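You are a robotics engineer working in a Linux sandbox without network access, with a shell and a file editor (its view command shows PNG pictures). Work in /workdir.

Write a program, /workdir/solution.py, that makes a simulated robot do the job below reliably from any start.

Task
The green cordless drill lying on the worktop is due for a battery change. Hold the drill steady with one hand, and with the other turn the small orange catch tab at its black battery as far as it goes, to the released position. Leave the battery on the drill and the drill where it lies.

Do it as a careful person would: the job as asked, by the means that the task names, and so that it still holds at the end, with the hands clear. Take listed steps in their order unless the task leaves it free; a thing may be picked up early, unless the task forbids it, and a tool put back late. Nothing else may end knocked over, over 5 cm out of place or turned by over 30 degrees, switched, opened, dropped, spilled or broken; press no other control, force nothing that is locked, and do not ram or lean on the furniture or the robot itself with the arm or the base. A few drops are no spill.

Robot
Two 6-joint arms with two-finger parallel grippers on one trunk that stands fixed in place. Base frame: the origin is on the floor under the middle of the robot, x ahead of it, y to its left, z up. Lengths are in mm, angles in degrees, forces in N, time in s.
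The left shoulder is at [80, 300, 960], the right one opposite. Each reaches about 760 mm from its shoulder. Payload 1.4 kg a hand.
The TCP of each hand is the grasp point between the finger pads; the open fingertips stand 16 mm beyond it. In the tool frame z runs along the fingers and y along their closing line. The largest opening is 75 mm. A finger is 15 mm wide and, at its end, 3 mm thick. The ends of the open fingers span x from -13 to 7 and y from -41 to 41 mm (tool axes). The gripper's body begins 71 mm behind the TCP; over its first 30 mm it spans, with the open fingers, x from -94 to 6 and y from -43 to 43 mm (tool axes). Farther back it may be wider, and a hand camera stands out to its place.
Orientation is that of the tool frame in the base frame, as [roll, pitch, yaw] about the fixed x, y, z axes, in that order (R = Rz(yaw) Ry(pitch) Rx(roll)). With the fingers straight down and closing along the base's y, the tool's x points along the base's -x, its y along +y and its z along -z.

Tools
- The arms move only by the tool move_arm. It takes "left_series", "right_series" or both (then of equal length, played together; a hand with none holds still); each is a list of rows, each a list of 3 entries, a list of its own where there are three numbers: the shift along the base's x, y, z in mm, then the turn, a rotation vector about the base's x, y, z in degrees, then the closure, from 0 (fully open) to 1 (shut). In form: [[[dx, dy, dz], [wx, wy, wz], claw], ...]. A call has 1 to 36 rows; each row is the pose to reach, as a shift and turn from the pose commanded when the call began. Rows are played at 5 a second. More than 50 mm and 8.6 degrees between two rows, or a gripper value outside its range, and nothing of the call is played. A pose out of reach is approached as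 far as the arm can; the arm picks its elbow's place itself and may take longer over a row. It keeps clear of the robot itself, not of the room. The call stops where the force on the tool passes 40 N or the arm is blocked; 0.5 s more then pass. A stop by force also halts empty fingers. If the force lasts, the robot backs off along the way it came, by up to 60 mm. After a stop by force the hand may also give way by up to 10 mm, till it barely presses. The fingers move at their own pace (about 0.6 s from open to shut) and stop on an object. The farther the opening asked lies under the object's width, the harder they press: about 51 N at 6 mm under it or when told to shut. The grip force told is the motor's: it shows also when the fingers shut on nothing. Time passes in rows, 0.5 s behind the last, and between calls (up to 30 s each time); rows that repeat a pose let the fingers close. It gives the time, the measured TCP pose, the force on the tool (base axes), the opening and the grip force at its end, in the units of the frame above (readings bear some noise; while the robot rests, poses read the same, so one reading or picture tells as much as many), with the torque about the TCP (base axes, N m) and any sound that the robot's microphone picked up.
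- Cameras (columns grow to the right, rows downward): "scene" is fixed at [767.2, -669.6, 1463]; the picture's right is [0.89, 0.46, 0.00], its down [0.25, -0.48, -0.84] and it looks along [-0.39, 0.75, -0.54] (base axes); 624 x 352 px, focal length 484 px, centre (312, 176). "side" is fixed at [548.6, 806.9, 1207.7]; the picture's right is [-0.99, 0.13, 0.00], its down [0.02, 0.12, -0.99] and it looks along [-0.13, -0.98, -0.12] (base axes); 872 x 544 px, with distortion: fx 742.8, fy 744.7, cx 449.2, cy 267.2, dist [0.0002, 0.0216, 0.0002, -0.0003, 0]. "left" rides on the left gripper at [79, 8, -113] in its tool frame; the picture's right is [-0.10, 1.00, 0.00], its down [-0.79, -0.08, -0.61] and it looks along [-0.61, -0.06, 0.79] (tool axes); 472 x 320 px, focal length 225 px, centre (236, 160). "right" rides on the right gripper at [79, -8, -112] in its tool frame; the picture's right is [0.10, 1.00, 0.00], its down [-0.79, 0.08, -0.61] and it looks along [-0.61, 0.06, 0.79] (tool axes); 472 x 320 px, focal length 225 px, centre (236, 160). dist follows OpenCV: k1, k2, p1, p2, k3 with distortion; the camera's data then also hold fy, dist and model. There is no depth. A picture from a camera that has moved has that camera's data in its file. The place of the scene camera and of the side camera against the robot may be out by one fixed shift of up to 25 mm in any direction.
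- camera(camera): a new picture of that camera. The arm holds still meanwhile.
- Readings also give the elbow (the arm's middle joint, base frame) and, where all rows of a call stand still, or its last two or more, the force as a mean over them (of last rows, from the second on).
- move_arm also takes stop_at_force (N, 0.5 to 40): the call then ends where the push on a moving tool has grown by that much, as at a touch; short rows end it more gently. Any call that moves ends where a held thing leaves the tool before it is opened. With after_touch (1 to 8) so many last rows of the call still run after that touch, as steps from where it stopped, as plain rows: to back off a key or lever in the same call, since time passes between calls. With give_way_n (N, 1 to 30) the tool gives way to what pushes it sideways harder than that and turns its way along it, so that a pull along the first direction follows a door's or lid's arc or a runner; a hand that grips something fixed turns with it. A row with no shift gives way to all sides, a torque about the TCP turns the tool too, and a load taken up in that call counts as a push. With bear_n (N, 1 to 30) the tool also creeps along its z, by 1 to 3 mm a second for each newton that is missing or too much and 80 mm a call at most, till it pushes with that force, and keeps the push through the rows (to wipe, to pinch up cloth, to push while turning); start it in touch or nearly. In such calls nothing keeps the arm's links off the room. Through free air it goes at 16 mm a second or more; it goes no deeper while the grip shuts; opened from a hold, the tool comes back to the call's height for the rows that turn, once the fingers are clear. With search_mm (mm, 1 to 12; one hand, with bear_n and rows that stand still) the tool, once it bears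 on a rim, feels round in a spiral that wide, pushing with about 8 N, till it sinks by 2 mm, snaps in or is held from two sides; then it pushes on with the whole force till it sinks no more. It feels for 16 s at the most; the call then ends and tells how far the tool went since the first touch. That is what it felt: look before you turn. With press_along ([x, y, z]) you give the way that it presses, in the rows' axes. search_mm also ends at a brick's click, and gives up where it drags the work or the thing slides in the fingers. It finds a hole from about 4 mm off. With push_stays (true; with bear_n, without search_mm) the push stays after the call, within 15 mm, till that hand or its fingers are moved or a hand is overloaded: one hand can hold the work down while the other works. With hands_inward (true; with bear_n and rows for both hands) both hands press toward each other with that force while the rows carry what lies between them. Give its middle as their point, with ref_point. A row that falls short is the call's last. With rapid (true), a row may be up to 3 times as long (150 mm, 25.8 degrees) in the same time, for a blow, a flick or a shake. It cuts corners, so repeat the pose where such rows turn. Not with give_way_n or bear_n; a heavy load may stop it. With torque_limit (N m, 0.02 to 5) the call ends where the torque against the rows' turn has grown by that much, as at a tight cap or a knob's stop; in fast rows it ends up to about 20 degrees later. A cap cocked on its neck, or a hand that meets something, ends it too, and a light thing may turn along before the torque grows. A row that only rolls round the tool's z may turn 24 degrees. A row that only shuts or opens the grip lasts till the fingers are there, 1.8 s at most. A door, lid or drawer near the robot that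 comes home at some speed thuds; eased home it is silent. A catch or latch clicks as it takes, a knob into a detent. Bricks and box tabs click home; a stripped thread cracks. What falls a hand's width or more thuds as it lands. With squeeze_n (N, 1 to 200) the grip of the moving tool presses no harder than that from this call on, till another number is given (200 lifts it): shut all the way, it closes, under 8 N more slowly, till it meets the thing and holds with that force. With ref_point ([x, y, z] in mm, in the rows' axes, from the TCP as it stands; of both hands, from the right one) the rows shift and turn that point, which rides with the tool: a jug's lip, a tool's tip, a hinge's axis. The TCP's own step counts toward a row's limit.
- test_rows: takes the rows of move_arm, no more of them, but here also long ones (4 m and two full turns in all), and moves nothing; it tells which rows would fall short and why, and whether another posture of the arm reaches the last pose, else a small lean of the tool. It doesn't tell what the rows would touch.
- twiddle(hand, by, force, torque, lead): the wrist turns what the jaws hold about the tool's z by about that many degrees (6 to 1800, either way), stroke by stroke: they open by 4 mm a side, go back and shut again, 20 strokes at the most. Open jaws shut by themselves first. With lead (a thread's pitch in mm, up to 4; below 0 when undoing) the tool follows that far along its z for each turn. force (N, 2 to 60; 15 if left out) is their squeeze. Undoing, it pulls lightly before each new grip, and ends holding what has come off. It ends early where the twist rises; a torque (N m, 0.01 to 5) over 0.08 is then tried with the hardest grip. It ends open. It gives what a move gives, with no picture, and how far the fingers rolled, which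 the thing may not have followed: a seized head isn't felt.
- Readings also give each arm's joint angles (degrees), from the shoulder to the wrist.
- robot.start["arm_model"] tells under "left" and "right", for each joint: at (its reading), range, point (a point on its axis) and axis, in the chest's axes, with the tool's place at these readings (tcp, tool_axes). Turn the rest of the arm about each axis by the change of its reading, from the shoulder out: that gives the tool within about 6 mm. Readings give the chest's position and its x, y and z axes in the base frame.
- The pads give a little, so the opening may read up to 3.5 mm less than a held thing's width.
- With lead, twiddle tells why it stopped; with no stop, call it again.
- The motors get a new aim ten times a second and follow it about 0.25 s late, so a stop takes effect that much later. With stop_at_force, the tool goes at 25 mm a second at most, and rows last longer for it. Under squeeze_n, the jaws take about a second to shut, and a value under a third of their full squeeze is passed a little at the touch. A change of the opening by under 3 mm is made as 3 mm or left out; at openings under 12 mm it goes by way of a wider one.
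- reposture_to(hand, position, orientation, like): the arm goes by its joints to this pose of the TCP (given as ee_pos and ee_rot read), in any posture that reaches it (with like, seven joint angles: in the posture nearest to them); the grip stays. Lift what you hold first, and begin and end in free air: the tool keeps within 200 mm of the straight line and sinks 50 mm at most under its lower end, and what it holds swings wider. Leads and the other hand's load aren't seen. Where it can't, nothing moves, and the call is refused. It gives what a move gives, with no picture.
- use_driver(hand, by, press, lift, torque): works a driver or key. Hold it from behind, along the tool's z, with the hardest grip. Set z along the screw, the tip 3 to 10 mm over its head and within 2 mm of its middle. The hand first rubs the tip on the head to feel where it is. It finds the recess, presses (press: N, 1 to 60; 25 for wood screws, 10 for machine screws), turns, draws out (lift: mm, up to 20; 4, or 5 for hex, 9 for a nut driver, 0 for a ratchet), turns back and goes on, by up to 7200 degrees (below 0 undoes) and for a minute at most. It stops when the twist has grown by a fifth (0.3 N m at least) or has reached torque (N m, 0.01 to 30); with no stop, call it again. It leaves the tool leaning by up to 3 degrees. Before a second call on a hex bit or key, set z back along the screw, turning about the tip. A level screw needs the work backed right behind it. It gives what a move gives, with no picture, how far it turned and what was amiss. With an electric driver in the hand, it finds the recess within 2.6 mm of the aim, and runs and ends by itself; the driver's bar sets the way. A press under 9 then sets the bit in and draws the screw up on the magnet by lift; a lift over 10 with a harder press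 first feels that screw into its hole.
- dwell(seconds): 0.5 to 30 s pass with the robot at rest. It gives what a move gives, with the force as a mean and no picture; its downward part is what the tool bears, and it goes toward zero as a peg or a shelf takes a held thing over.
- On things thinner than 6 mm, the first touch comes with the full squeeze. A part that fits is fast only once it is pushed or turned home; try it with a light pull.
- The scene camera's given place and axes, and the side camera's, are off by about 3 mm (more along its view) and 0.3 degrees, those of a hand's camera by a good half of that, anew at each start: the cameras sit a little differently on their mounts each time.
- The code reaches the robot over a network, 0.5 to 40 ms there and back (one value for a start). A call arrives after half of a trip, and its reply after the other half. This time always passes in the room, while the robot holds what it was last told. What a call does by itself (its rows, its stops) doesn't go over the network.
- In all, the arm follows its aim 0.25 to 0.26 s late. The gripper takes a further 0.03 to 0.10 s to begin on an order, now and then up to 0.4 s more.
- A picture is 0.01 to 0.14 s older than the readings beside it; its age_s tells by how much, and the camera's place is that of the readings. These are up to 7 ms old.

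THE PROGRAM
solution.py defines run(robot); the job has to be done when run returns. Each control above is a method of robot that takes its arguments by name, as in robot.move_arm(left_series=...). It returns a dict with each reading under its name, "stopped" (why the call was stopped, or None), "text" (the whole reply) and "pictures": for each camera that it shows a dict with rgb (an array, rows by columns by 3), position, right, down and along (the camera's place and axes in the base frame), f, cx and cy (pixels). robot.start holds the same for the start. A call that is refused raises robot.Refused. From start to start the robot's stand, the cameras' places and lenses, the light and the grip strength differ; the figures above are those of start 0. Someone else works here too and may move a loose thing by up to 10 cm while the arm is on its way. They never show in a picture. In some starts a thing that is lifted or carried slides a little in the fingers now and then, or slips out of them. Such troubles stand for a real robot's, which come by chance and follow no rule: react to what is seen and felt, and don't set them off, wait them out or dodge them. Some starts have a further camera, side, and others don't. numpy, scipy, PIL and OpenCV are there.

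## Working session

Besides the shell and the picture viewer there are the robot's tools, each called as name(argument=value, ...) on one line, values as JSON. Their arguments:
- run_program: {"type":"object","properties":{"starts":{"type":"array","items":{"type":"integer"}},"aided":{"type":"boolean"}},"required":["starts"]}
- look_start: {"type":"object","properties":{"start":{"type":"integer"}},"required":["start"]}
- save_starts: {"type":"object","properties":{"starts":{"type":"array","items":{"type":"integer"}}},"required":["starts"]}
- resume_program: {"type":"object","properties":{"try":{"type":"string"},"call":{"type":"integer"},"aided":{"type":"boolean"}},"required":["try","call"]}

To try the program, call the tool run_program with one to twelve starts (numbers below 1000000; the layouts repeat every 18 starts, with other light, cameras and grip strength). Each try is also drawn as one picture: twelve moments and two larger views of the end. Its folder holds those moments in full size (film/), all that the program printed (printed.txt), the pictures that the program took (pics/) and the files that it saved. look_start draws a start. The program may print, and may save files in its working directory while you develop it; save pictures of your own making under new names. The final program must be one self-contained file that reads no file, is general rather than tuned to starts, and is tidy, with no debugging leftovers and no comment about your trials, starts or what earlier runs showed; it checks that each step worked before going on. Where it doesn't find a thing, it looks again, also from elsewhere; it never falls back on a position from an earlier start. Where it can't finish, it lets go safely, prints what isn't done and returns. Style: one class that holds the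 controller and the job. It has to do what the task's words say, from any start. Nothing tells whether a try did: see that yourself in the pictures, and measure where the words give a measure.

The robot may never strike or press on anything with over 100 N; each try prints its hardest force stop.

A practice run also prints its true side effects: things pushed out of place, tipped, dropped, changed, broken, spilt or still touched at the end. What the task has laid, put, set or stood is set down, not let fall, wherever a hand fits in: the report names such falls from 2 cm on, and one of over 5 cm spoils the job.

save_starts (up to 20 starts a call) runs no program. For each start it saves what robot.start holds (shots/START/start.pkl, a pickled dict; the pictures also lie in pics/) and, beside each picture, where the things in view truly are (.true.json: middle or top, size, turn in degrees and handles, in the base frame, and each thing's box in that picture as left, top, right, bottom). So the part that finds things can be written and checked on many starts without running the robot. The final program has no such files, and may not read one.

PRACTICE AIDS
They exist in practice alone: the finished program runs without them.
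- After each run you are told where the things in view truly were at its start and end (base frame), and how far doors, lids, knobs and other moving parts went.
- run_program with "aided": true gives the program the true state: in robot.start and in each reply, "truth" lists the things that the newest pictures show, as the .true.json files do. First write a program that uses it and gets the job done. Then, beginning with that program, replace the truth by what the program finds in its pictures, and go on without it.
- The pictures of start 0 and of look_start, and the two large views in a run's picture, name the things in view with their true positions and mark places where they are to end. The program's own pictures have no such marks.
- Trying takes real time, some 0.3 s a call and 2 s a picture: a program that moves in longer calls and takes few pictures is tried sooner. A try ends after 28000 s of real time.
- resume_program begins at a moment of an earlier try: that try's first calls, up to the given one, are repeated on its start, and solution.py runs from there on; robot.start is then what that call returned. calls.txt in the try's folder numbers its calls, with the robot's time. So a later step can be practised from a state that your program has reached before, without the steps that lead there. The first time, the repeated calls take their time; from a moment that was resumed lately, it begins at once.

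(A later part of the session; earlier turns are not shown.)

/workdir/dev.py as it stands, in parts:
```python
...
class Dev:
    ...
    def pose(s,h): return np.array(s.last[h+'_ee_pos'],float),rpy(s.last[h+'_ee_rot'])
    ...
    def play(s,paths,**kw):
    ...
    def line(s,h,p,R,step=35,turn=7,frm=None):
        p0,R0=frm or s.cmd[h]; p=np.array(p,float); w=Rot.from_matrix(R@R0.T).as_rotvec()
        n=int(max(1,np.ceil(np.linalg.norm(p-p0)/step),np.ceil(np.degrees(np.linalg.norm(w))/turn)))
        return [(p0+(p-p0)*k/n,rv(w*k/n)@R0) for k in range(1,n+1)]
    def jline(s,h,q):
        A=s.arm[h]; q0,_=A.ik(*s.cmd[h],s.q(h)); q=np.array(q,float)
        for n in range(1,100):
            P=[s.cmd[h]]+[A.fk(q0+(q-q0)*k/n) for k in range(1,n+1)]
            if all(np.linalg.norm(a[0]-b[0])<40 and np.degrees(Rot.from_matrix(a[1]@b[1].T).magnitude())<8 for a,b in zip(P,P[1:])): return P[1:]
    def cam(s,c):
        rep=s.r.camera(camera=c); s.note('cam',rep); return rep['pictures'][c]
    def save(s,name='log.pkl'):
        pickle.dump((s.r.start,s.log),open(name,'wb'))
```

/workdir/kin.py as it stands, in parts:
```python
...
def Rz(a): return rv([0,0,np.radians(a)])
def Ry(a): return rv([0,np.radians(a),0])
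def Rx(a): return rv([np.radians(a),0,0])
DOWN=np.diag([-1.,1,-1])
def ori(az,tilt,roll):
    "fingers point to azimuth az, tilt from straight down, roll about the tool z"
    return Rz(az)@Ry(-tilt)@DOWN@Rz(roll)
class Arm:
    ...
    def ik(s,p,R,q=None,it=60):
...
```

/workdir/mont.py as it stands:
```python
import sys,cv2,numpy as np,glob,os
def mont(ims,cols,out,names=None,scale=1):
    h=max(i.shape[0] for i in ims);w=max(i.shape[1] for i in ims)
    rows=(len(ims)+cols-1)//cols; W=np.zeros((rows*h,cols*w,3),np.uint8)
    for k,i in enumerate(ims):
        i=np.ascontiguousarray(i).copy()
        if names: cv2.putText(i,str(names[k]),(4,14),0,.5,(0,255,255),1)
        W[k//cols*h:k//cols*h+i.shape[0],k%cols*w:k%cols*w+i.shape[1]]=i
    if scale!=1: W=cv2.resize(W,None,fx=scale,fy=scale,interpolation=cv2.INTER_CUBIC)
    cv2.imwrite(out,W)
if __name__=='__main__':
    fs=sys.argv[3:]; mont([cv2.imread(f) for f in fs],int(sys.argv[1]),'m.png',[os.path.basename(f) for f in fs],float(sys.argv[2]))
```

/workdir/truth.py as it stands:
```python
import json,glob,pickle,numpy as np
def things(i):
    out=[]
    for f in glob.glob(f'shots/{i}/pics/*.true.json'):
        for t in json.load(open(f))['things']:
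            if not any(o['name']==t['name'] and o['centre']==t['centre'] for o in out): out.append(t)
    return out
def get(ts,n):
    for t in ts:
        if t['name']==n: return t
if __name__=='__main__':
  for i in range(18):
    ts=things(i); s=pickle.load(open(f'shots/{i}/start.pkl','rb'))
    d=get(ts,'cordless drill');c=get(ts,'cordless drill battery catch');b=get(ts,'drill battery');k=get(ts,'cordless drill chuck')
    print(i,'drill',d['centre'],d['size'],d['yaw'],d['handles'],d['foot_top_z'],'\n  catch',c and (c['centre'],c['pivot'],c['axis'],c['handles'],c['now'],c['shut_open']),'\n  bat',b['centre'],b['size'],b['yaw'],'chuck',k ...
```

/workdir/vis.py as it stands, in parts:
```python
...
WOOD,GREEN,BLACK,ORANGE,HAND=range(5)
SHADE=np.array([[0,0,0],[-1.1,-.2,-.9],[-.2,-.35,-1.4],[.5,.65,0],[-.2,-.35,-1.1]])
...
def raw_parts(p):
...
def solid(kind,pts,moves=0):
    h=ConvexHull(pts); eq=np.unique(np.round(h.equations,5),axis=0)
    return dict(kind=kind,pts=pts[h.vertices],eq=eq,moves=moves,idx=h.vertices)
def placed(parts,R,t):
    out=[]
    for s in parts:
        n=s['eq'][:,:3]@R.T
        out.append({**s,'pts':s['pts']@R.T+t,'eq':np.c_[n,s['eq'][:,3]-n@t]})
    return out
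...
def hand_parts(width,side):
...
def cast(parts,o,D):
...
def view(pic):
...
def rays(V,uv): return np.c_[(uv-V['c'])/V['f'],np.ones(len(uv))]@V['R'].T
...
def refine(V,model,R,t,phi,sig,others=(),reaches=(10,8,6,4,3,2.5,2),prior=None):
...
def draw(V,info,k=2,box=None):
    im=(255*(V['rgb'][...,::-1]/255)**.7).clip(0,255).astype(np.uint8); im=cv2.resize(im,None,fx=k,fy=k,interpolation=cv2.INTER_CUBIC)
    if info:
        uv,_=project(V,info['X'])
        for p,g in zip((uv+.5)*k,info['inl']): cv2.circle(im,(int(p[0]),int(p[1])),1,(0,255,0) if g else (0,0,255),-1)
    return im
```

View /workdir/m.png

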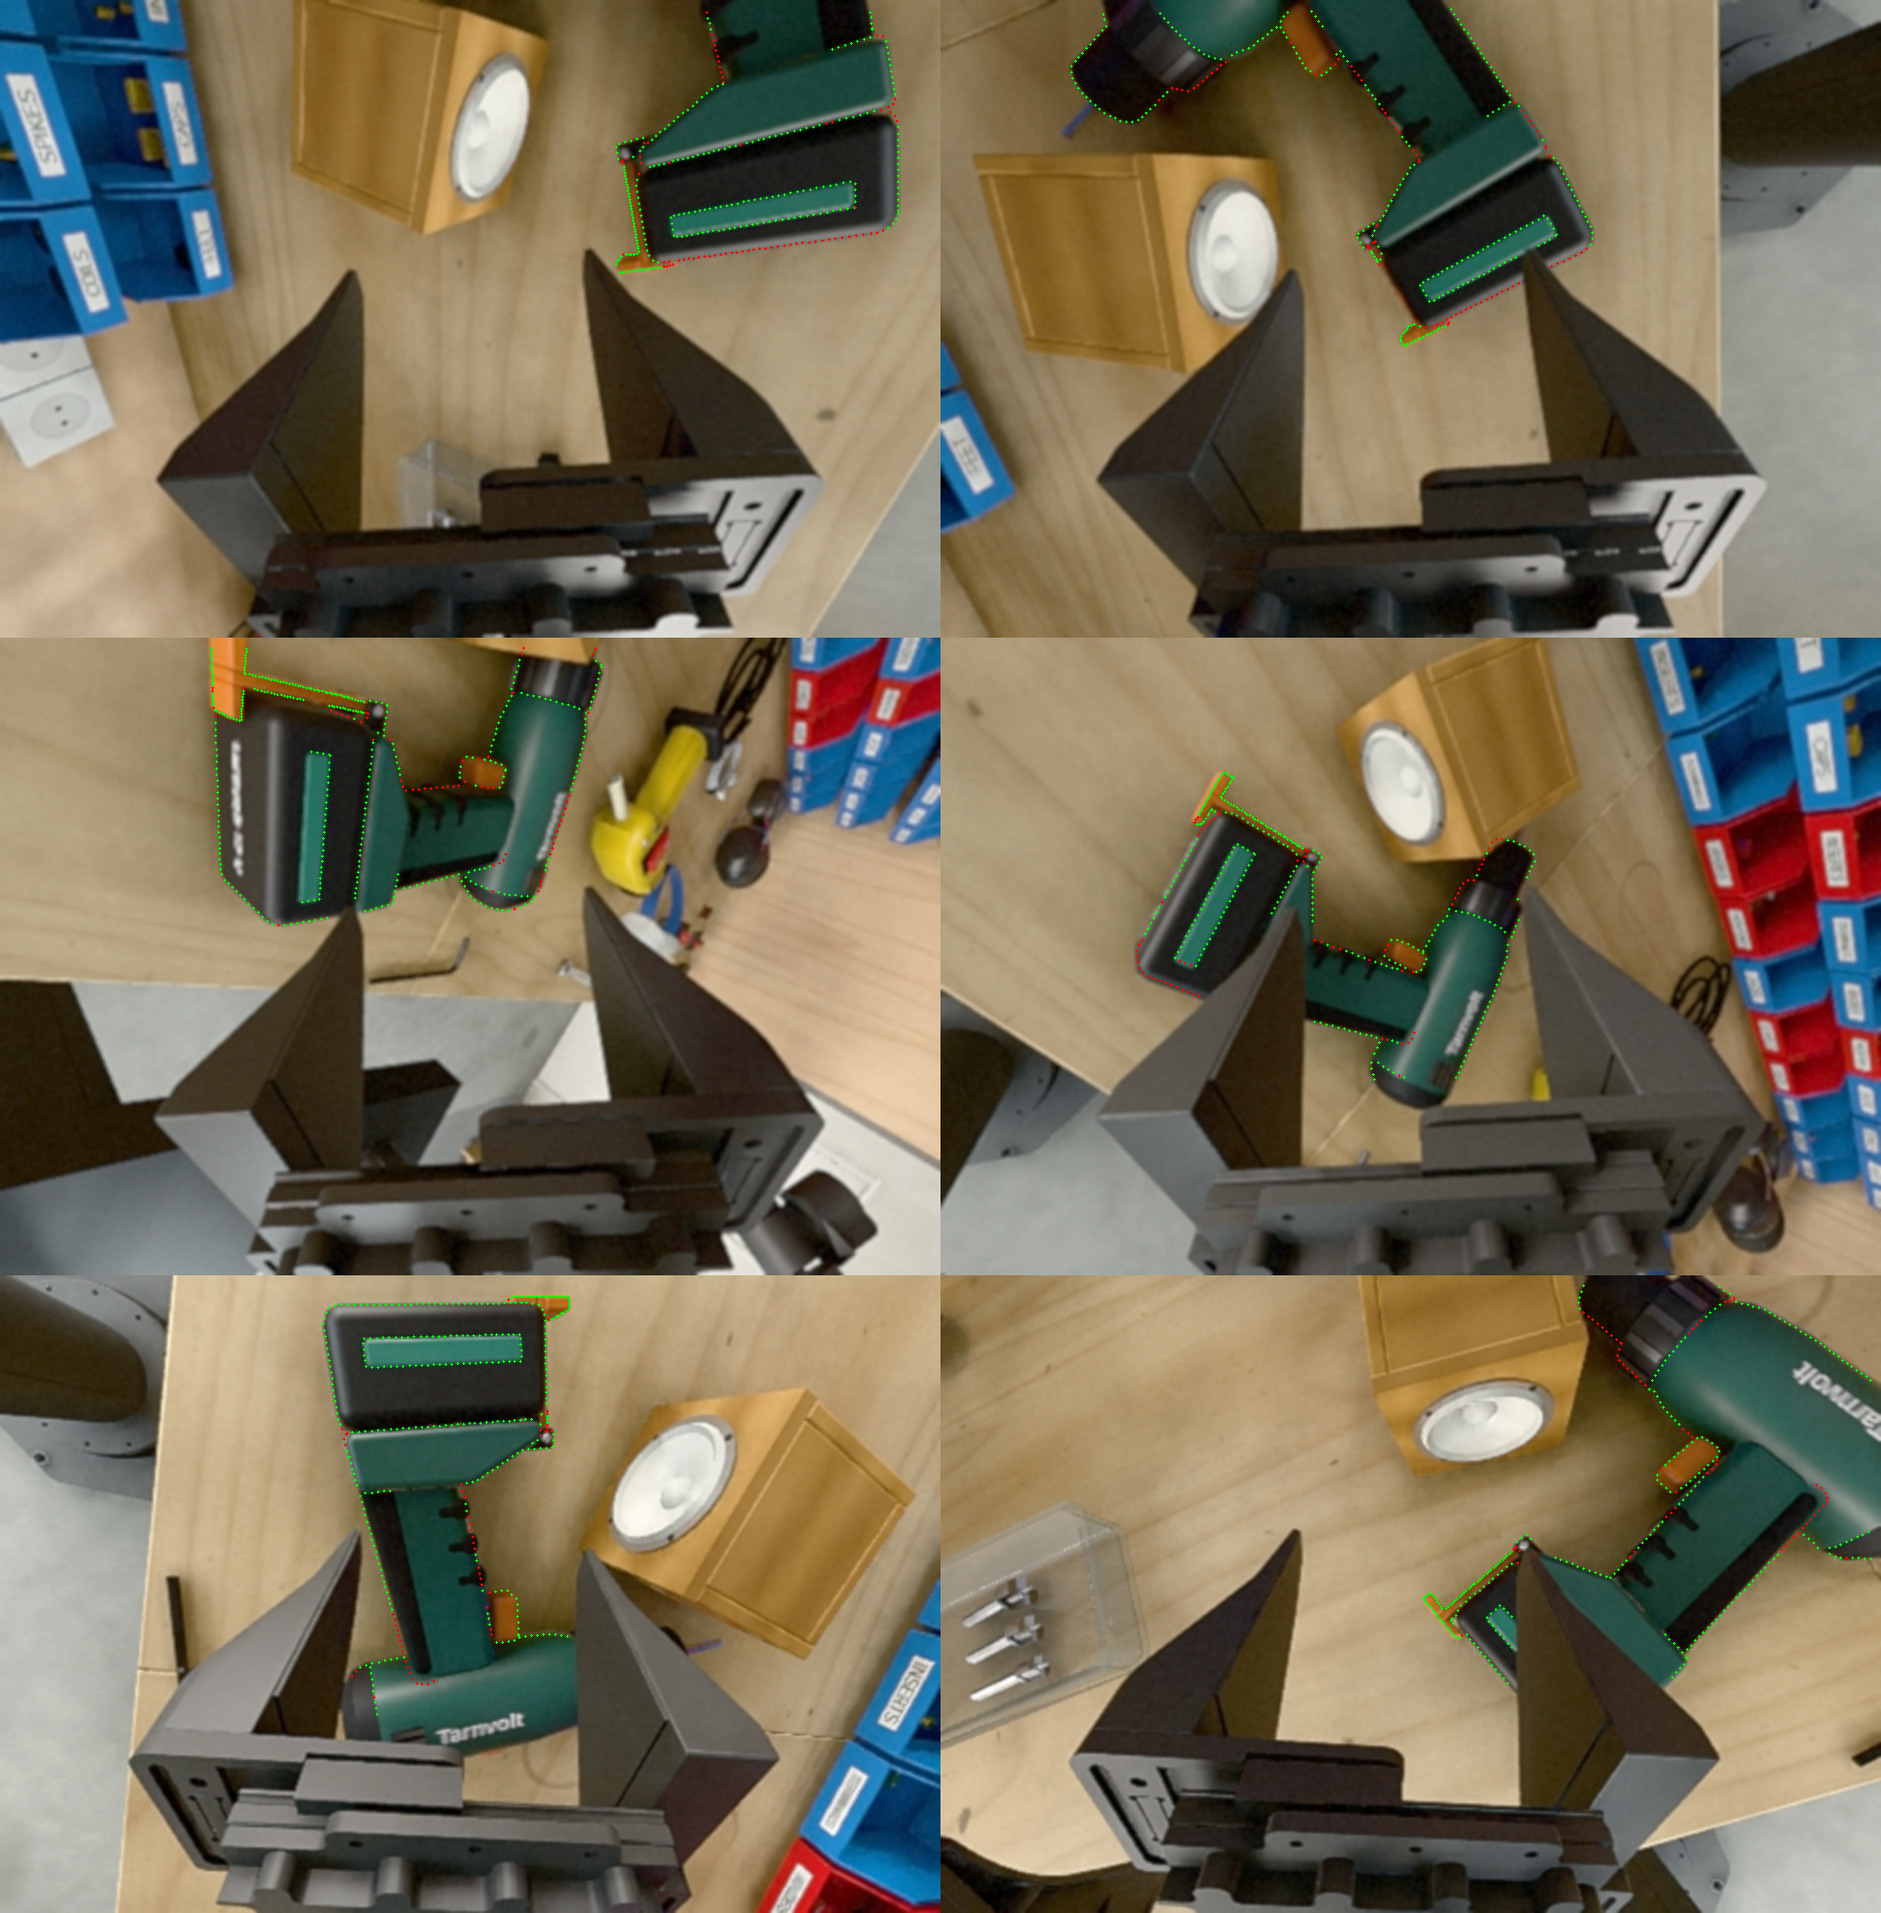

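```bash
cd /workdir; cat > reach.py <<'E'
import pickle
from kin import *
np.set_printoptions(precision=0,suppress=True,linewidth=200)
s=pickle.load(open('shots/0/start.pkl','rb'))
L=Arm(s,'left');Rr=Arm(s,'right')
def hold(al,be,ga=6.6,sg=1): return Rz(ga)@Ry(-al)@Rx(be)@DOWN@Rz(-90*sg)
def marg(A,q): return min((q-A.rng[:,0]).min(),(A.rng[:,1]-q).min())
for piv,yaw in (((559,-28),20),((509,22),20),((559,-128),20),((639,-78),20),((559,-78),50),((559,-78),-10)):
    t=np.r_[piv,948];D=Rz(yaw);print('pivot',piv,yaw)
    for sg in(1,-1):
      for be in(-10,0,10,20,30):
        o=''
        for al in range(0,55,5):
            q,e=Rr.ik(t+D@[-58,-42,5],D@hold(al,be,sg=sg),[20,30,70,60,90,-90*sg]); o+=' %3d/%-3d'%(q[2],marg(Rr,q)) if e<1 else '    .   '
        print(' R sg',sg,'be %3d'%be,o)
    for name,P in(('start',[7,48,0]),('end',[47,18,0])):
      for az in(-45,-60,-75,-90):
        o=''
        for tilt in range(45,85,5):
            q,e=L.ik(t+D@P,D@ori(az,tilt,90),[30,30,90,30,90,-90]); o+=' %3d/%-3d'%(q[2],marg(L,q)) if e<1 else '    .   '
        print(' L',name,az,o,q)
print(ori(-65,65,90))
E
python3 reach.py
```

```text
pivot (559, -28) 20
 R sg 1 be -10     .       .     41/8    55/20   66/30   75/34   83/34   91/34   97/34  104/34  109/33 
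 R sg 1 be   0     .       .     42/8    56/20   67/30   77/31   85/31   93/31  100/31  106/31  112/30 
 R sg 1 be  10     .       .     41/7    56/20   67/27   77/27   85/27   93/27  100/27  107/27  113/27 
 R sg 1 be  20     .       .     38/5    54/17   66/24   76/24   84/24   92/24   99/24  106/24  112/24 
 R sg 1 be  30     .       .     34/1    51/14   63/19   73/19   82/19   90/19   97/19  103/20  109/20 
 R sg -1 be -10     .       .     41/8    56/20   67/31   77/31   85/31   93/31  100/31  107/31  113/30 
 R sg -1 be   0     .       .     39/7    55/20   66/30   76/35   84/34   92/34   99/34  105/34  111/33 
 R sg -1 be  10     .       .     36/5    52/18   63/28   73/38   81/38   89/38   96/37  102/37  108/36 
 R sg -1 be  20     .       .     30/1    48/14   59/25   69/34   77/42   84/41   91/41   97/40  103/39 
 R sg -1 be  30     .       .       .     41/9    53/20   63/29   71/39   78/46   85/45   90/45   96/44 
 L start -45   87/36   94/35  100/35  105/34  109/33  113/32  116/31  118/30  [ 38.  34. 118. -52. 103. -88.]
 L start -60   91/22   98/23  104/23  109/24  113/24  116/25  119/25  121/26  [ 32.  32. 122. -54.  82. -91.]
 L start -75   91/8    97/9   103/11  107/13  112/15  115/17  118/19  120/22  [ 26.  32. 121. -52.  61. -96.]
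 L start -90     .       .       .       .    105/2   109/6   112/10  115/16  [  20.   34.  115.  -44.   41. -102.]
 L end -45   69/34   77/34   84/33   90/33   95/32   99/31  102/30  104/29  [ 36.  41. 104. -45. 101. -88.]
 L end -60   74/21   81/22   88/22   94/23   98/23  102/24  105/25  107/26  [ 30.  39. 108. -47.  80. -92.]
 L end -75   73/7    80/8    87/10   92/12   97/14  101/16  104/19  106/22  [ 25.  40. 107. -45.  60. -96.]
 L end -90     .       .       .       .     89/1    93/5    97/10  100/16  [  20.   42.  100.  -37.   41. -102.]
pivot (509, 22) 20
 R sg 1 be -10     .       .     46/9    58/19   68/29   77/38   85/43   92/43   98/42  104/42  110/41 
 R sg 1 be   0     .       .     51/12   62/22   72/32   81/39   89/39   96/39  102/39  109/38  114/37 
 R sg 1 be  10     .     38/2    54/14   65/25   75/34   84/36   91/36   98/36  105/35  111/35  117/34 
 R sg 1 be  20     .     41/4    56/16   67/26   76/32   85/32   93/32  100/32  106/32  113/32  118/31 
 R sg 1 be  30     .     43/4    57/15   68/25   77/29   85/29   93/28  100/28  106/28  112/28  118/28 
 R sg -1 be -10     .     38/0    54/12   65/22   75/23   84/23   92/23   99/23  106/23  112/23  118/23 
 R sg -1 be   0     .     42/3    56/15   67/25   77/26   85/26   93/27  100/27  106/27  112/27  118/27 
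 R sg -1 be  10     .     45/5    58/16   68/26   77/30   85/30   92/30   99/30  105/30  111/30  117/30 
 R sg -1 be  20     .     46/6    58/17   68/26   76/34   84/34   91/34   97/33  103/33  108/33  114/32 
 R sg -1 be  30     .     46/6    57/16   66/25   74/33   81/37   88/37   94/37   99/37  104/36  109/36 
 L start -45  108/35  114/34  119/34  124/33  128/32  131/31  134/30  136/27  [ 36.  24. 137. -60. 101. -88.]
 L start -60  111/21  117/21  122/22  127/22  131/23  134/24  137/25  139/26  [ 29.  22. 140. -62.  79. -92.]
 L start -75  110/6   115/7   120/8   125/10  129/13  133/15  135/18  137/21  [ 21.  23. 138. -59.  57. -97.]
 L start -90     .       .       .       .       .    126/2   129/7   131/14  [  15.   25.  132.  -50.   36. -104.]
 L end -45   94/33  101/33  106/32  111/32  115/31  119/31  122/30  124/29  [ 34.  31. 124. -55.  99. -88.]
 L end -60   97/20  104/20  109/21  114/21  118/22  122/23  125/24  126/25  [ 27.  29. 127. -56.  78. -92.]
 L end -75   96/5   102/6   107/8   112/10  116/12  120/15  123/18  125/21  [ 21.  30. 125. -53.  56. -97.]
 L end -90     .       .       .       .       .    112/2   115/8   118/14  [  15.   32.  119.  -44.   36. -104.]
pivot (559, -128) 20
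 R sg 1 be -10   47/2    59/12   69/22   77/23   85/23   92/23   99/23  105/23  111/24  117/24  122/24 
 R sg 1 be   0     .     54/8    65/18   74/20   83/19   90/20   97/20  104/20  110/20  116/20  122/21 
 R sg 1 be  10     .     48/3    60/13   71/15   79/15   87/15   95/15  102/16  108/16  114/16  120/17 
 R sg 1 be  20     .       .     54/7    65/11   74/10   83/10   90/10   97/10  104/11  110/11  116/12 
 R sg 1 be  30     .       .       .     58/5    68/4    76/4    84/3    91/3    98/4   104/4   110/5  
 R sg -1 be -10     .     48/8    60/18   70/27   79/36   87/43   94/43  101/42  108/42  113/41  119/40 
 R sg -1 be   0     .     41/3    55/14   65/23   75/32   83/40   90/46   97/46  103/45  109/45  115/43 
 R sg -1 be  10     .       .     48/8    59/18   69/27   77/35   84/44   91/50   98/49  103/49  109/47 
 R sg -1 be  20     .       .     38/0    51/11   61/20   69/28   77/37   84/45   90/51   96/49  101/47 
 R sg -1 be  30     .       .       .     39/1    51/10   60/19   68/27   74/35   81/42   86/39   92/37 
 L start -45   59/42   68/41   76/40   82/39   87/37   91/35   95/34   97/32  [ 47.  45.  97. -41. 112. -86.]
 L start -60   68/29   77/29   84/29   90/29   94/29   98/28  101/28  104/28  [ 43.  41. 104. -46.  93. -90.]
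 L start -75   71/16   79/17   86/18   91/19   96/20  100/21  103/23  105/24  [ 37.  40. 106. -46.  72. -93.]
 L start -90   67/1    75/3    82/5    87/7    92/10   96/13  100/16  102/20  [ 32.  42. 102. -42.  52. -98.]
 L end -45     .     42/40   54/38   63/37   70/36   75/34   79/33   81/31  [ 45.  53.  82. -34. 109. -86.]
 L end -60   42/28   55/28   65/28   72/28   78/28   82/28   86/28   88/28  [ 40.  49.  89. -38.  90. -90.]
 L end -75   45/14   57/15   66/16   74/18   79/19   84/21   87/22   90/24  [ 35.  48.  90. -38.  70. -94.]
 L end -90   37/0    51/1    60/3    68/6    74/9    79/12   83/15   85/19  [ 30.  50.  86. -33.  51. -98.]
pivot (639, -78) 20
 R sg 1 be -10     .       .       .       .     41/21   55/25   66/25   76/25   84/25   90/25   97/26 
 R sg 1 be   0     .       .       .       .     37/18   54/22   65/22   75/22   83/22   91/23   97/23 
 R sg 1 be  10     .       .       .       .     29/11   50/19   63/19   73/19   82/19   89/20   96/20 
 R sg 1 be  20     .       .       .       .       .     42/15   57/15   68/15   78/15   86/16   93/17 
 R sg 1 be  30     .       .       .       .       .     27/9    48/9    61/10   71/10   80/11   87/12 
 R sg -1 be -10     .       .       .       .     28/15   49/30   62/39   72/39   81/38   88/38   95/37 
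 R sg -1 be   0     .       .       .       .       .     42/25   56/37   67/41   76/41   84/40   91/39 
 R sg -1 be  10     .       .       .       .       .     27/15   47/31   60/42   69/44   78/43   85/42 
 R sg -1 be  20     .       .       .       .       .       .     32/20   48/34   60/45   68/47   76/46 
 R sg -1 be  30     .       .       .       .       .       .       .     26/19   44/33   55/42   64/40 
 L start -45   41/35   54/35   64/34   71/33   77/32   82/32   86/31   88/30  [ 37.  49.  88. -38. 102. -88.]
 L start -60   51/22   62/23   70/23   77/24   83/24   87/25   90/25   93/26  [ 32.  47.  93. -40.  82. -91.]
 L start -75   50/9    61/10   69/11   76/13   81/15   86/17   89/20   92/22  [ 27.  47.  92. -38.  62. -95.]
 L start -90     .       .       .     67/0    73/3    78/7    82/12   85/17  [  22.   50.   85.  -31.   43. -101.]
 L end -45     .       .     28/26   45/32   54/32   61/31   65/30   68/29  [ 35.  59.  69. -28. 100. -88.]
 L end -60     .     13/11   42/22   53/23   61/24   67/24   71/25   74/26  [ 31.  57.  74. -31.  81. -92.]
 L end -75     .       .     38/11   50/13   59/15   65/17   69/19   72/22  [ 26.  57.  73. -29.  61. -96.]
 L end -90     .       .       .     32/0    45/3    53/7    59/11   63/16  [  22.   61.   63.  -20.   43. -101.]
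pivot (559, -78) 50
 R sg 1 be -10     .       .       .       .       .       .       .       .       .       .    112/0  
 R sg 1 be   0     .       .       .       .       .       .       .       .       .       .       .   
 R sg 1 be  10     .       .       .       .       .       .       .       .       .       .       .   
 R sg 1 be  20     .       .       .       .       .       .       .       .       .       .       .   
 R sg 1 be  30     .       .       .       .       .       .       .       .       .       .       .   
 R sg -1 be -10     .       .       .     37/14   50/24   60/33   68/41   75/49   82/56   88/62   93/58 
 R sg -1 be   0     .       .       .       .     13/0    39/17   51/26   60/35   68/43   75/51   81/49 
 R sg -1 be  10     .       .       .       .       .       .       .     36/15   48/25   57/33   64/41 
 R sg -1 be  20     .       .       .       .       .       .       .       .       .     13/1    36/16 
 R sg -1 be  30     .       .       .       .       .       .       .       .       .       .       .   
 L start -45   40/36   52/47   60/45   67/42   73/39   78/36   83/33   86/31  [ 52.  49.  86. -27. 146. -75.]
 L start -60   65/55   73/54   80/52   86/49   91/46   95/43   98/40  100/36  [ 50.  42. 101. -40. 129. -82.]
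 L start -75   78/41   85/40   92/39   97/38  102/37  105/35  108/33  110/31  [ 46.  38. 111. -48. 111. -86.]
 L start -90   85/28   92/28   98/28  103/28  108/28  111/28  114/28  116/28  [ 41.  35. 117. -52.  91. -90.]
 L end -45     .     34/32   47/45   56/45   64/42   70/40   74/38   77/36  [ 47.  54.  78. -26. 141. -77.]
 L end -60   52/50   62/50   70/48   77/46   82/43   87/41   90/38   92/34  [ 45.  47.  93. -38. 124. -83.]
 L end -75   67/38   75/37   82/36   88/35   93/34   97/33  100/32  102/30  [ 41.  42. 103. -44. 106. -87.]
 L end -90   73/25   81/25   88/25   93/25   98/26  102/26  105/26  107/27  [ 36.  40. 108. -47.  86. -91.]
pivot (559, -78) -10
 R sg 1 be -10     .       .       .     41/6    53/15   63/24   70/32   78/40   84/48   90/51   95/47 
 R sg 1 be   0     .       .     44/8    56/18   66/26   74/34   81/42   88/50   94/58  100/59  105/57 
 R sg 1 be  10     .     45/8    57/18   67/27   75/35   83/43   89/51   96/56  102/55  107/54  113/53 
 R sg 1 be  20   45/8    57/18   67/26   75/35   83/43   90/50   96/54  103/53  108/52  114/51  119/49 
 R sg 1 be  30   57/17   66/26   75/34   82/42   89/49   96/52  102/51  108/50  113/49  119/48  123/46 
 R sg -1 be -10     .       .     58/0    67/0      .       .       .       .       .    109/0   114/1  
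 R sg -1 be   0   47/0    58/5    68/4    76/4    83/4    90/4    97/4   103/4   109/5   115/6   120/7  
 R sg -1 be  10   58/8    67/8    75/8    83/8    90/7    96/8   102/8   108/8   114/9   119/10  124/11 
 R sg -1 be  20   67/11   75/11   82/11   88/10   95/11  100/11  106/11  111/12  116/12  121/13  126/14 
 R sg -1 be  30   74/13   81/13   87/13   93/13   98/13  103/13  108/14  113/14  118/15  122/16  126/17 
 L start -45   74/11   81/12   88/14   93/15   98/17  102/19  105/21  107/23  [ 30.  39. 108. -46.  66. -95.]
 L start -60     .       .     82/0    87/2    92/5    96/9   100/13  102/18  [  25.   41.  103.  -40.   46. -100.]
 L start -75     .       .       .       .       .       .     88/0    91/8   [  21.   46.   92.  -25.   27. -110.]
 L start -90     .       .       .       .       .       .       .       .    [  18.   55.   67.   19.   13. -118.]
 L end -45   49/12   60/13   69/14   76/16   81/18   86/19   89/21   92/23  [ 32.  48.  92. -39.  67. -94.]
 L end -60     .       .     61/1    69/4    75/7    80/10   83/14   86/18  [ 27.  50.  87. -33.  48. -99.]
 L end -75     .       .       .       .       .       .     70/2    74/9   [  23.   55.   74.  -19.   30. -108.]
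 L end -90     .       .       .       .       .       .       .       .    [  21.   68.   43.   23.   14. -118.]
[[ 1.  0.  0.]
 [ 0. -0. -1.]
 [-0.  1. -0.]]
```

```bash
cd /workdir; cat >> vis.py <<'E'
MID=np.array([-30.,-55,0])
def hidden_mask(V,others,k=4):
    h,w=V['rgb'].shape[:2]
    if not others: return np.zeros((h,w),bool)
    uv=np.stack(np.meshgrid(np.arange(0,w,k),np.arange(0,h,k)),-1); who,_=cast(others,V['o'],rays(V,uv.reshape(-1,2)+(k-1)/2))
    return cv2.resize(cv2.dilate((who>=0).reshape(uv.shape[:2]).astype('u1'),np.ones((3,3))),None,fx=k,fy=k,interpolation=cv2.INTER_NEAREST)[:h,:w]>0
def swatch(V,parts,floor,n=44):
    "points on the drill and on the top round it, with their shades"
    o=V['o']; P=np.vstack([s['pts'] for s in parts]); z=P.mean(0)-o; z/=np.linalg.norm(z)
    x=np.cross(z,[0,0,1.]); x/=np.linalg.norm(x); B=np.array([x,np.cross(z,x),z]); c=(P-o)@B.T; c=c[:,:2]/np.maximum(c[:,2:],30)
    lo,hi=c.min(0),c.max(0); step=np.sqrt((hi-lo).prod())/n
    g=np.stack(np.meshgrid(*[np.arange(a-4*step,b+4*step,step) for a,b in zip(lo,hi)]),-1); D=np.c_[g.reshape(-1,2),np.ones(g[...,0].size)]@B
    who,t=cast(parts,o,D); near=cv2.dilate((who>=0).reshape(g.shape[:2]).astype('u1'),np.ones((7,7))).ravel()>0
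    t=np.where(who>=0,t,np.minimum((floor-o[2])/np.minimum(D[:,2],-1e-3),2000)); kinds=np.array([s['kind'] for s in parts]+[WOOD])[who]
    k=np.random.default_rng(0).permutation(np.nonzero(near)[0])
    return o+D[k]*t[k,None],SHADE[kinds[k]]
WEIGHT=np.array([1.6,.6,.7],'f4')
def match(V,F,X,T,shifts):
    c=(((X-V['o'])@V['R']).astype('f4')[None]+(shifts@V['R']).astype('f4')[:,None]); h,w=F.shape[:2]
    uv=V['c'].astype('f4')+1.5+V['f']*c[...,:2]/np.maximum(c[...,2:],1)
    S=F[np.clip(uv[...,1],0,h-1).astype(int),np.clip(uv[...,0],0,w-1).astype(int)]; m=S[...,3]; S=S[...,:3]; T=(T*WEIGHT).astype('f4')
    n=m.sum(1)+1e-6; sS=S.sum(1); sT=m@T
    cov=np.einsum('pnc,nc->p',S,T)-(sS*sT).sum(1)/n; vS=np.einsum('pnc,pnc->p',S,S)-(sS*sS).sum(1)/n; vT=m@(T*T).sum(1)-(sT*sT).sum(1)/n
    return cov/np.sqrt((vS+.05*n)*(vT+.02*n)),n/len(X)
def search(V,model,R,t,span,step,yaws,lifts=(0,),others=(),keep=4):
    ok=~hidden_mask(V,others); F=np.pad(np.dstack([V['feat']*WEIGHT,np.ones(ok.shape)])*ok[...,None],((1,1),(1,1),(0,0))).astype('f4')
    mid=t+R@MID; ax=[np.arange(-(s//step),s//step+1)*step for s in span]
    shifts=np.array(list(itertools.product(*ax,lifts)),float); found=[]
    for yaw in yaws:
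        Q=Rz(yaw)@R; p=mid-Q@MID; X,T=swatch(V,placed(model,Q,p),p[2]-28); S=shifts
        for n,top in((48,400),(200,40),(len(X),1)):
            if len(S)<=top: continue
            ncc,seen=np.concatenate([match(V,F,X[:n],T[:n],S[a:a+4000]) for a in range(0,len(S),4000)],1); score=ncc*np.minimum(1,seen/.5)**.5
            k=np.argsort(-score)[:top]; S=S[k]; best=score[k[0]]
        found.append((best,Q,p+S[0]))
    return sorted(found,key=lambda f:-f[0])[:keep]
E
cat > t_search.py <<'E'
import pickle,sys,json,time
from vis import *
from truth import things,get
from mont import mont
np.set_printoptions(precision=1,suppress=True,linewidth=200)
model=[solid(*a) for a in raw_parts(json.load(open('P.json')))]
ims=[]
for i in range(18):
    s=pickle.load(open(f'shots/{i}/start.pkl','rb'));c=np.array(get(things(i),'cordless drill battery catch')['pivot'])
    for cam in('scene','side'):
        V=view(s['pictures'][cam]);t0=time.time()
        F=search(V,model,np.eye(3),np.array([580,55,940.]),(260,400),14,range(0,360,15),(-80,0,80))
        o=''
        for sc,R,t in F[:1]:
            sc2,R,t=search(V,model,R,t,(60,60),5,(-8,-4,0,4,8),(-60,-40,-20,0,20,40,60))[0]
            R,t,phi,q,info=refine(V,model,R,t,0,[80,80,80,.4,.4,10,.01],reaches=(6,6,4,4,3,2.5,2,2))
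            o+=f' | {sc:.2f} {sc2:.2f} {t-c} {np.degrees(np.arctan2(R[1,0],R[0,0])):.1f} q {q:.2f}'
        print(i,cam,o,[(round(float(f[0]),2),round(np.degrees(np.arctan2(f[1][1,0],f[1][0,0])))) for f in F],round(time.time()-t0,1))
E
python3 t_search.py
```

```text
0 scene  | 0.56 0.63 [ -6.  -10.5   6.6] 20.0 q 0.69 [(0.56, 15), (0.46, 30), (0.44, -60), (0.44, -90)] 1.1
0 side  | 0.50 0.59 [ -9.  -17.3  -1.4] 19.8 q 0.65 [(0.5, 15), (0.43, 165), (0.43, 30), (0.42, 0)] 1.2
1 scene  | 0.63 0.74 [-2.  14.3 -1.4] 19.9 q 0.85 [(0.63, 15), (0.54, 30), (0.42, -165), (0.41, 0)] 1.0
1 side  | 0.51 0.44 [  80.1  324.7 -109.5] -130.8 q 0.12 [(0.51, -135), (0.49, -105), (0.49, 15), (0.49, -90)] 1.1
2 scene  | 0.58 0.74 [  1.2 -13.5   3.1] 20.4 q 0.88 [(0.58, 15), (0.55, 30), (0.41, 0), (0.41, -165)] 1.0
2 side  | 0.42 0.46 [ -13.3  100.8 -118.1] -69.7 q 0.09 [(0.42, -60), (0.41, -75), (0.41, 15), (0.41, -90)] 1.0
3 scene  | 0.66 0.76 [-14.7  -7.1  10.6] 19.9 q 0.89 [(0.66, 15), (0.57, 30), (0.46, 0), (0.45, -165)] 0.9
3 side  | 0.61 0.68 [-17.7   1.2  -1.8] 19.7 q 0.73 [(0.61, 15), (0.53, 30), (0.47, 0), (0.41, 45)] 1.1
4 scene  | 0.67 0.75 [-5.  24.6  1.4] 19.8 q 0.87 [(0.67, 15), (0.58, 30), (0.47, 0), (0.42, -165)] 1.0
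4 side  | 0.47 0.55 [278.  404.9  45.9] -15.6 q 0.24 [(0.47, -15), (0.44, 180), (0.43, -60), (0.43, -75)] 1.3
5 scene  | 0.68 0.79 [ 3.5 11.5  2.6] 19.8 q 0.87 [(0.68, 15), (0.58, 30), (0.47, 0), (0.44, -165)] 1.1
5 side  | 0.47 0.56 [283.4 436.1  60.8] -15.2 q 0.24 [(0.47, -15), (0.44, 15), (0.44, -75), (0.44, -90)] 1.1
6 scene  | 0.72 0.78 [ 7.4 11.3  5.1] 20.1 q 0.89 [(0.72, 15), (0.61, 30), (0.51, 0), (0.48, -165)] 1.0
6 side  | 0.50 0.56 [4.4 6.1 1.9] 20.0 q 0.48 [(0.5, 15), (0.49, -90), (0.48, -75), (0.47, -105)] 1.3
7 scene  | 0.69 0.77 [14.9  9.1  0.8] 19.7 q 0.88 [(0.69, 15), (0.58, 30), (0.48, 0), (0.46, -165)] 1.1
7 side  | 0.50 0.60 [16.   8.8  3. ] 19.8 q 0.61 [(0.5, 15), (0.48, -15), (0.47, 30), (0.43, -105)] 1.3
8 scene  | 0.69 0.79 [-7.5  4.7  7.9] 19.9 q 0.91 [(0.69, 15), (0.62, 30), (0.48, 0), (0.47, -165)] 1.0
8 side  | 0.47 0.55 [289.3 540.7  19.5] -9.6 q 0.20 [(0.47, -15), (0.45, -60), (0.45, 0), (0.44, -75)] 1.0
9 scene  | 0.63 0.74 [-11.4 -11.9  -1.4] 20.0 q 0.88 [(0.63, 15), (0.54, 30), (0.46, 0), (0.45, -165)] 0.9
9 side  | 0.56 0.68 [-10.2 -16.2   4.5] 19.9 q 0.73 [(0.56, 15), (0.49, 30), (0.45, 0), (0.41, -15)] 1.0
10 scene  | 0.62 0.71 [  1.3 -12.9   0.2] 19.9 q 0.87 [(0.62, 15), (0.52, 30), (0.44, -165), (0.42, 0)] 0.9
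10 side  | 0.51 0.56 [262.8 302.2  80.8] -7.9 q 0.25 [(0.51, -15), (0.46, -75), (0.44, -60), (0.44, -90)] 1.1
11 scene  | 0.62 0.72 [ 9.8 -6.4  8.1] 19.6 q 0.86 [(0.62, 15), (0.52, 30), (0.45, -165), (0.44, 0)] 0.9
11 side  | 0.49 0.57 [299.1 432.4  43.6] -15.4 q 0.29 [(0.49, -15), (0.45, -75), (0.44, 15), (0.44, -60)] 1.0
12 scene  | 0.63 0.72 [10.2 16.9 12.5] 19.8 q 0.85 [(0.63, 15), (0.52, 30), (0.47, 0), (0.44, -165)] 0.9
12 side  | 0.58 0.64 [12.9 17.   2.1] 19.9 q 0.70 [(0.58, 15), (0.49, 30), (0.46, 0), (0.38, 120)] 0.9
13 scene  | 0.68 0.74 [  0.8 -12.2   3.9] 20.0 q 0.90 [(0.68, 15), (0.57, 30), (0.44, 0), (0.43, -165)] 0.8
13 side  | 0.49 0.56 [307.2 426.6  58.3] -13.6 q 0.15 [(0.49, -15), (0.44, -60), (0.43, -75), (0.43, -165)] 1.0
14 scene  | 0.57 0.72 [15.2 -5.8 -2.4] 20.0 q 0.85 [(0.57, 15), (0.53, 30), (0.41, -165), (0.4, 0)] 0.9
14 side  | 0.46 0.54 [270.5 -73.   85.3] -174.3 q 0.08 [(0.46, 180), (0.43, 45), (0.43, 60), (0.43, -165)] 1.0
15 scene  | 0.67 0.77 [15.6  2.2  5.9] 20.1 q 0.94 [(0.67, 15), (0.59, 30), (0.47, 0), (0.46, -165)] 0.9
15 side  | 0.47 0.49 [  58.    82.6 -101. ] -78.7 q 0.10 [(0.47, -75), (0.46, -165), (0.45, -60), (0.44, -90)] 1.0
16 scene  | 0.50 0.59 [  2.4  19.6 -10.1] 20.0 q 0.66 [(0.5, 15), (0.49, 30), (0.43, -75), (0.43, -60)] 0.9
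16 side  | 0.54 0.62 [-0.8 18.  -0.3] 19.7 q 0.64 [(0.54, 15), (0.48, 180), (0.45, 30), (0.44, 165)] 1.0
17 scene  | 0.66 0.75 [-4.7 16.4 -6. ] 19.4 q 0.90 [(0.66, 15), (0.56, 30), (0.45, 0), (0.42, -165)] 0.9
17 side  | 0.51 0.56 [-2.5  8.3 -3.7] 19.7 q 0.62 [(0.51, 15), (0.5, 180), (0.48, 165), (0.47, 0)] 1.0
```

```bash
cd /workdir; cat > solution.py <<'E'
import sys,os,json
sys.path.insert(0,'/workdir')
from dev import *
from vis import *
model=[solid(*a) for a in raw_parts(json.load(open('/workdir/P.json')))]
def hold(al,be,ga=6.6): return Rz(ga)@Ry(-al)@Rx(be)@DOWN@Rz(-90)
def run(robot):
    d=Dev(robot); cnt=[0]
    V=view(robot.start['pictures']['scene'])
    sc,R,t=search(V,model,np.eye(3),np.array([580,55,940.]),(260,400),14,range(0,360,15),(-80,0,80))[0]
    sc,R,t=search(V,model,R,t,(60,60),5,(-8,-4,0,4,8),(-60,-40,-20,0,20,40,60))[0]
    R,t,phi,q,info=refine(V,model,R,t,0,[80,80,80,.4,.4,10,.01],reaches=(6,6,4,4,3,2.5,2,2))
    est={'left':(R,t),'right':(R,t),'scene':(R,t)}; ang=[0.]
    def hands(): return [s for h in('left','right') for s in placed(hand_parts(d.last[h+'_grip_width'],h),*d.pose(h)[::-1])]
    def look(h,wide=False,sp=.01):
        V=view(d.cam(h)); R,t=est[h]; oth=hands()
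        if wide:
            sc,R,t=search(V,model,R,t,(40,40),4,(-8,-4,0,4,8),(-20,-10,0,10,20),oth)[0]; print('search',sc)
        R,t,phi,q,info=refine(V,model,R,t,ang[0],([15]*3+[3]*3 if wide else [4]*3+[1]*3)+[sp],oth)
        est[h]=R,t; ang[0]=phi
        tr=[x for x in d.last.get('truth',[]) if x['name']=='cordless drill battery catch']
        print('LOOK',cnt[0],h,t,np.degrees(Rot.from_matrix(R@Rz(-20)).as_rotvec()),'phi %.1f q %.2f n %d'%(phi,q,len(info['X'])),np.sqrt(np.diag(info['cov'])),[(x['pivot'],x['now']) for x in tr])
        cv2.imwrite('look%02d.png'%cnt[0],draw(V,info)); cnt[0]+=1
    def W(h,p,Q): R,t=est[h]; return t+R@p,R@Q
    def settle(h,p,Q,tol=1.5,n=4,**kw):
        for k in range(n):
            P,R=W(h,p,Q); a,A=d.pose(h); e=P-a
            if np.linalg.norm(e)<tol: break
            d.play({h:d.line(h,d.cmd[h][0]+e,R,step=12,turn=4)},**kw)
        P,R=W(h,p,Q); print(' at',h,est[h][0].T@(d.pose(h)[0]-est[h][1]),'want',p)
    d.play({h:d.line(h,[290,d.cmd[h][0][1],1100],ori(0,25,0)) for h in d.arm})
    QH=hold(20,5); pH=np.array([-58,-42,0])+QH[:,2]*-7
    P,R=W('right',pH-110*QH[:,2],hold(27,5)); q,e=d.arm['right'].ik(P,R,[20,30,70,60,90,90]); print(q,e)
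    QP=ori(-65,65,-90); pP=np.array([9,53.3,0])-8*QP[:,2]
    P,R=W('left',pP-90*QP[:,2]+[0,0,50],QP); ql,e=d.arm['left'].ik(P,R,[30,30,90,0,90,90]); print(ql,e)
    d.play({'right':d.jline('right',q),'left':d.jline('left',ql)})
    look('right',True); look('left',True)
    settle('right',pH-50*QH[:,2],QH,3,2); look('right')
    settle('right',pH,QH,2,3); look('right')
    d.play({'right':[(*d.cmd['right'],1)]*6},squeeze_n=30); look('right')
    d.claw['left']=1-36/75
    settle('left',pP-55*QP[:,2]+[0,0,10],QP,3,2); look('left')
    settle('left',pP-22*QP[:,2],QP,1.5,3); look('left')
    settle('left',pP,QP,1.5,3); look('left')
    d.play({'left':[(*d.cmd['left'],1)]*6},squeeze_n=15); look('left')
    off=d.cmd['left'][0]-W('left',pP,QP)[0]
    for a0,a1 in((0,15),(15,30),(30,45),(45,60),(60,66)):
        path=[]
        for a in np.linspace(a0,a1,4)[1:]:
            Q=Rz(-a*.2)@QP; P,R=W('left',Rz(-a)@[9,53.3,0]-8*Q[:,2],Q); path.append((P+off,R))
        d.play({'left':path}); ang[0]+=.8*(a1-a0); look('left',sp=15); print(d.last['text'].split('chest axes')[-1][60:300])
    d.play({'left':[(*d.cmd['left'],1-36/75)]*3}); look('left',sp=10)
    d.play({'left':d.line('left',d.cmd['left'][0]-50*d.cmd['left'][1][:,2],d.cmd['left'][1],step=12)}); look('left',sp=10)
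    d.play({'right':[(*d.cmd['right'],0)]*4})
    d.play({h:d.line(h,d.cmd[h][0]-80*d.cmd[h][1][:,2]+[0,0,20],d.cmd[h][1],step=15) for h in d.arm}); look('left',sp=10);look('right',sp=10)
    d.save()
E
```

```text
(no output)
```

run_program(starts=[0], aided=true)

```text
start 0: the program ran to its end; ended at 41 s after 44 calls; force stops 0; side effects: none; picture: runs/004_start0/film.png
truly, at the start (base frame, mm): cordless drill middle [557.0, -109.0, 948.0], turned 177.0 degrees; cordless drill battery catch middle [548.0, 6.0, 948.0], turned to 0.0 degrees (shut 0.0, open 60.0); hex key middle [435.0, -178.0, 922.0], turned -80.0 degrees; spanner middle [445.0, -512.0, 924.0], turned -96.0 degrees; audio jack middle [578.0, 198.0, 926.0], turned -70.0 degrees; cordless drill direction slider middle [585.0, -194.0, 948.0], slid to 0.0 (shut 0.0, open 14.0); boring bit middle [612.0, 326.0, 931.0], turned -90.0 degrees; glue gun power switch middle [608.0, -359.0, 982.0], turned to -7.0 degrees (shut -7.0, open 7.0); cordless drill trigger middle [569.0, -117.0, 948.0], slid to -0.0 (shut 0.0, open 8.0); clear bit tray middle [640.0, 312.0, 940.0], turned -90.0 degrees; boring bit middle [640.0, 326.0, 933.0], turned -90.0 degrees; glue gun middle [648.0, -391.0, 948.0], turned 34.0 degrees; drill battery middle [506.0, -16.0, 948.0], turned -156.0 degrees; boring bit middle [668.0, 326.0, 934.0], turned -90.0 degrees; safety goggles middle [560.0, -591.0, 957.0], turned -90.0 degrees; cordless drill chuck middle [669.0, -128.0, 948.0], turned to -0.0 degrees (shut 0.0, open 360.0)
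truly, at the end (base frame, mm): cordless drill middle [556.0, -114.0, 948.0], turned 157.0 degrees; cordless drill battery catch middle [585.0, -2.0, 948.0], turned to 0.0 degrees (shut 0.0, open 60.0); cordless drill trigger middle [565.0, -125.0, 948.0], slid to -0.0 (shut 0.0, open 8.0); drill battery middle [538.0, -9.0, 948.0], turned -170.0 degrees; cordless drill direction slider middle [554.0, -203.0, 948.0], slid to 0.0 (shut 0.0, open 14.0); audio jack middle [578.0, 198.0, 926.0], turned -70.0 degrees; hex key middle [435.0, -178.0, 922.0], turned -80.0 degrees; cordless drill chuck middle [655.0, -169.0, 948.0], turned to -1.8 degrees (shut 0.0, open 360.0); oak cube speaker middle [670.0, -41.0, 965.0], turned -102.0 degrees; boring bit middle [612.0, 326.0, 931.0], turned -90.0 degrees; clear bit tray middle [640.0, 312.0, 940.0], turned -90.0 degrees; boring bit middle [640.0, 326.0, 933.0], turned -90.0 degrees; boring bit middle [668.0, 326.0, 934.0], turned -90.0 degrees; glue gun power switch middle [608.0, -359.0, 982.0], turned to -7.0 degrees (shut -7.0, open 7.0); glue gun middle [648.0, -391.0, 948.0], turned 34.0 degrees; rubber foot middle [950.0, 108.0, 939.0], turned -93.0 degrees
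truly, parts that move: cordless drill battery catch turns from 0 (shut) to 60 (open) degrees: 0 at the start, 0 to 3.1 on the way, 0 at the end; cordless drill direction slider slides from 0 (shut) to 14 (open) mm: 0 at the start, 0 to 0 on the way, 0 at the end; glue gun power switch turns from -7 (shut) to 7 (open) degrees: -7 at the start, -7 to -7 on the way, -7 at the end; cordless drill trigger slides from 0 (shut) to 8 (open) mm: -0 at the start, -0 to -0 on the way, -0 at the end; cordless drill chuck turns from 0 (shut) to 360 (open) degrees: -0 at the start, -1.8 to 1.3 on the way, -1.8 at the end; drill press chuck guard turns from 0 (shut) to 85 (open) degrees: 0 at the start, 0 to 0 on the way, 0 at the end
, 948.0], 0.2)]
left cmd [555.9  16.5 949.7] err [ 5.3 13.8 -4.7] [1.6 0.8 3. ] F [-8.0, 5.4, 0.7] [-0.02, 0.0, 0.09] w 0.0 11.2 None []
LOOK 9 left [562.1 -30.3 951.1] [ 2.1  0.4 -1.4] phi 20.4 q 0.29 n 169 [2.2 0.7 0.3 0.4 0.4 0.8 4.4] [([584.0, -31.0, 948.0], 0.2)]

left cmd [570.4  13.7 950.5] err [ 4.3 16.2 -9.1] [2.  1.1 3.4] F [-6.8, 4.7, -0.2] [0.01, -0.09, 0.08] w 0.0 11.6 None []
LOOK 10 left [561.5 -28.3 950.7] [ 1.8  0.8 -1.4] phi 32.6 q 0.33 n 204 [2.1 0.6 0.3 0.3 0.3 0.8 1.8] [([585.0, -31.0, 948.0], 0.3)]

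left cmd [582.6   9.2 949.3] err [ 2.9 16.5 -9.9] [1.9 1.6 2.6] F [-12.9, 6.1, -1.1] [-0.01, -0.11, 0.13] w 0.0 10.7 None []
LOOK 11 left [561.2 -27.7 951.1] [ 1.9  0.6 -1.4] phi 35.0 q 0.29 n 222 [1.3 0.7 0.3 0.4 0.4 0.8 2.7] [([588.0, -34.0, 948.0], 1.4)]

left cmd [592.8   0.3 949.5] err [  3.7  18.9 -11.1] [2.2 2.1 3. ] F [-9.3, 5.6, -2.0] [-0.01, -0.1, 0.12] w 0.0 11.5 None []
LOOK 12 left [559.5 -29.4 952. ] [ 1.7  0.5 -1.4] phi 44.0 q 0.30 n 155 [2.8 1.9 0.3 0.4 0.5 1.  4.3] [([592.0, -39.0, 948.0], 2.2)]

left cmd [594.5  -5.8 950.2] err [  5.5  22.8 -12.1] [2.5 2.2 3.4] F [-12.1, 7.6, -1.4] [0.01, -0.06, 0.08] w 0.0 11.6 None []
LOOK 13 left [558.6 -32.3 951.9] [ 1.7  0.2 -1.4] phi 46.3 q 0.35 n 170 [3.5 1.  0.2 0.4 0.4 0.9 4.4] [([593.0, -40.0, 948.0], 3.1)]

left cmd [594.5  -5.8 950.2] err [ 8.4 18.7 -2.5] [1.4 0.2 2.6] F [-2.6, 5.7, 0.4] [0.03, -0.01, 0.04] w 35.0 0.1 None []
LOOK 14 left [560.8 -28.6 954.7] [ 1.8  0.2 -1.5] phi 49.5 q 0.08 n 189 [3.5 1.3 1.8 1.  1.  1.  6.7] [([601.0, -52.0, 966.0], 0.2)]
left cmd [571.7  32.6 972.7] err [  5.8   4.7 -22. ] [2.1 1.7 2.3] F [5.6, -1.9, -3.1] [0.01, -0.11, 0.15] w 35.7 0.0 None []
LOOK 15 left [560.5 -28.5 953.9] [ 1.8  0.2 -1.5] phi 47.4 q 0.03 n 242 [3.2 2.5 2.7 1.  1.  1.  7.9] [([590.0, -39.0, 963.0], -0.0)]
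right cmd [648.  -75.7 923.7] err [-119.5  -13.9   37.4] [-53.4 -42.  134.9] F [0.1, -1.1, 2.6] [-0.15, 0.04, 0.08] w 75.1 0.1 None []
left cmd [ 535.3   94.1 1028.6] err [ 3.6 -1.6 -3.7] [ 0.2 -0.1  0.4] F [5.7, -0.3, -0.5] [0.0, -0.09, 0.09] w 36.0 0.0 None []
right cmd [ 625.1  -94.8 1017.9] err [-128.2  -10.6   13. ] [-48.7 -40.  136.4] F [-0.7, 1.8, -2.3] [-0.03, -0.07, -0.07] w 74.8 0.0 None []
LOOK 16 left [561.9 -24.4 950.4] [ 1.6 -0.1 -1.6] phi 49.7 q 0.22 n 205 [2.1 1.6 1.4 0.8 0.9 0.7 2.8] [([585.0, -38.0, 948.0], 0.0)]
LOOK 17 right [570.2 -27.3 955.7] [ 1.1 -1.1 -3. ] phi 49.7 q 0.07 n 330 [ 1.4  0.7  2.5  0.8  0.9  0.7 10. ] [([585.0, -38.0, 948.0], 0.0)]
```

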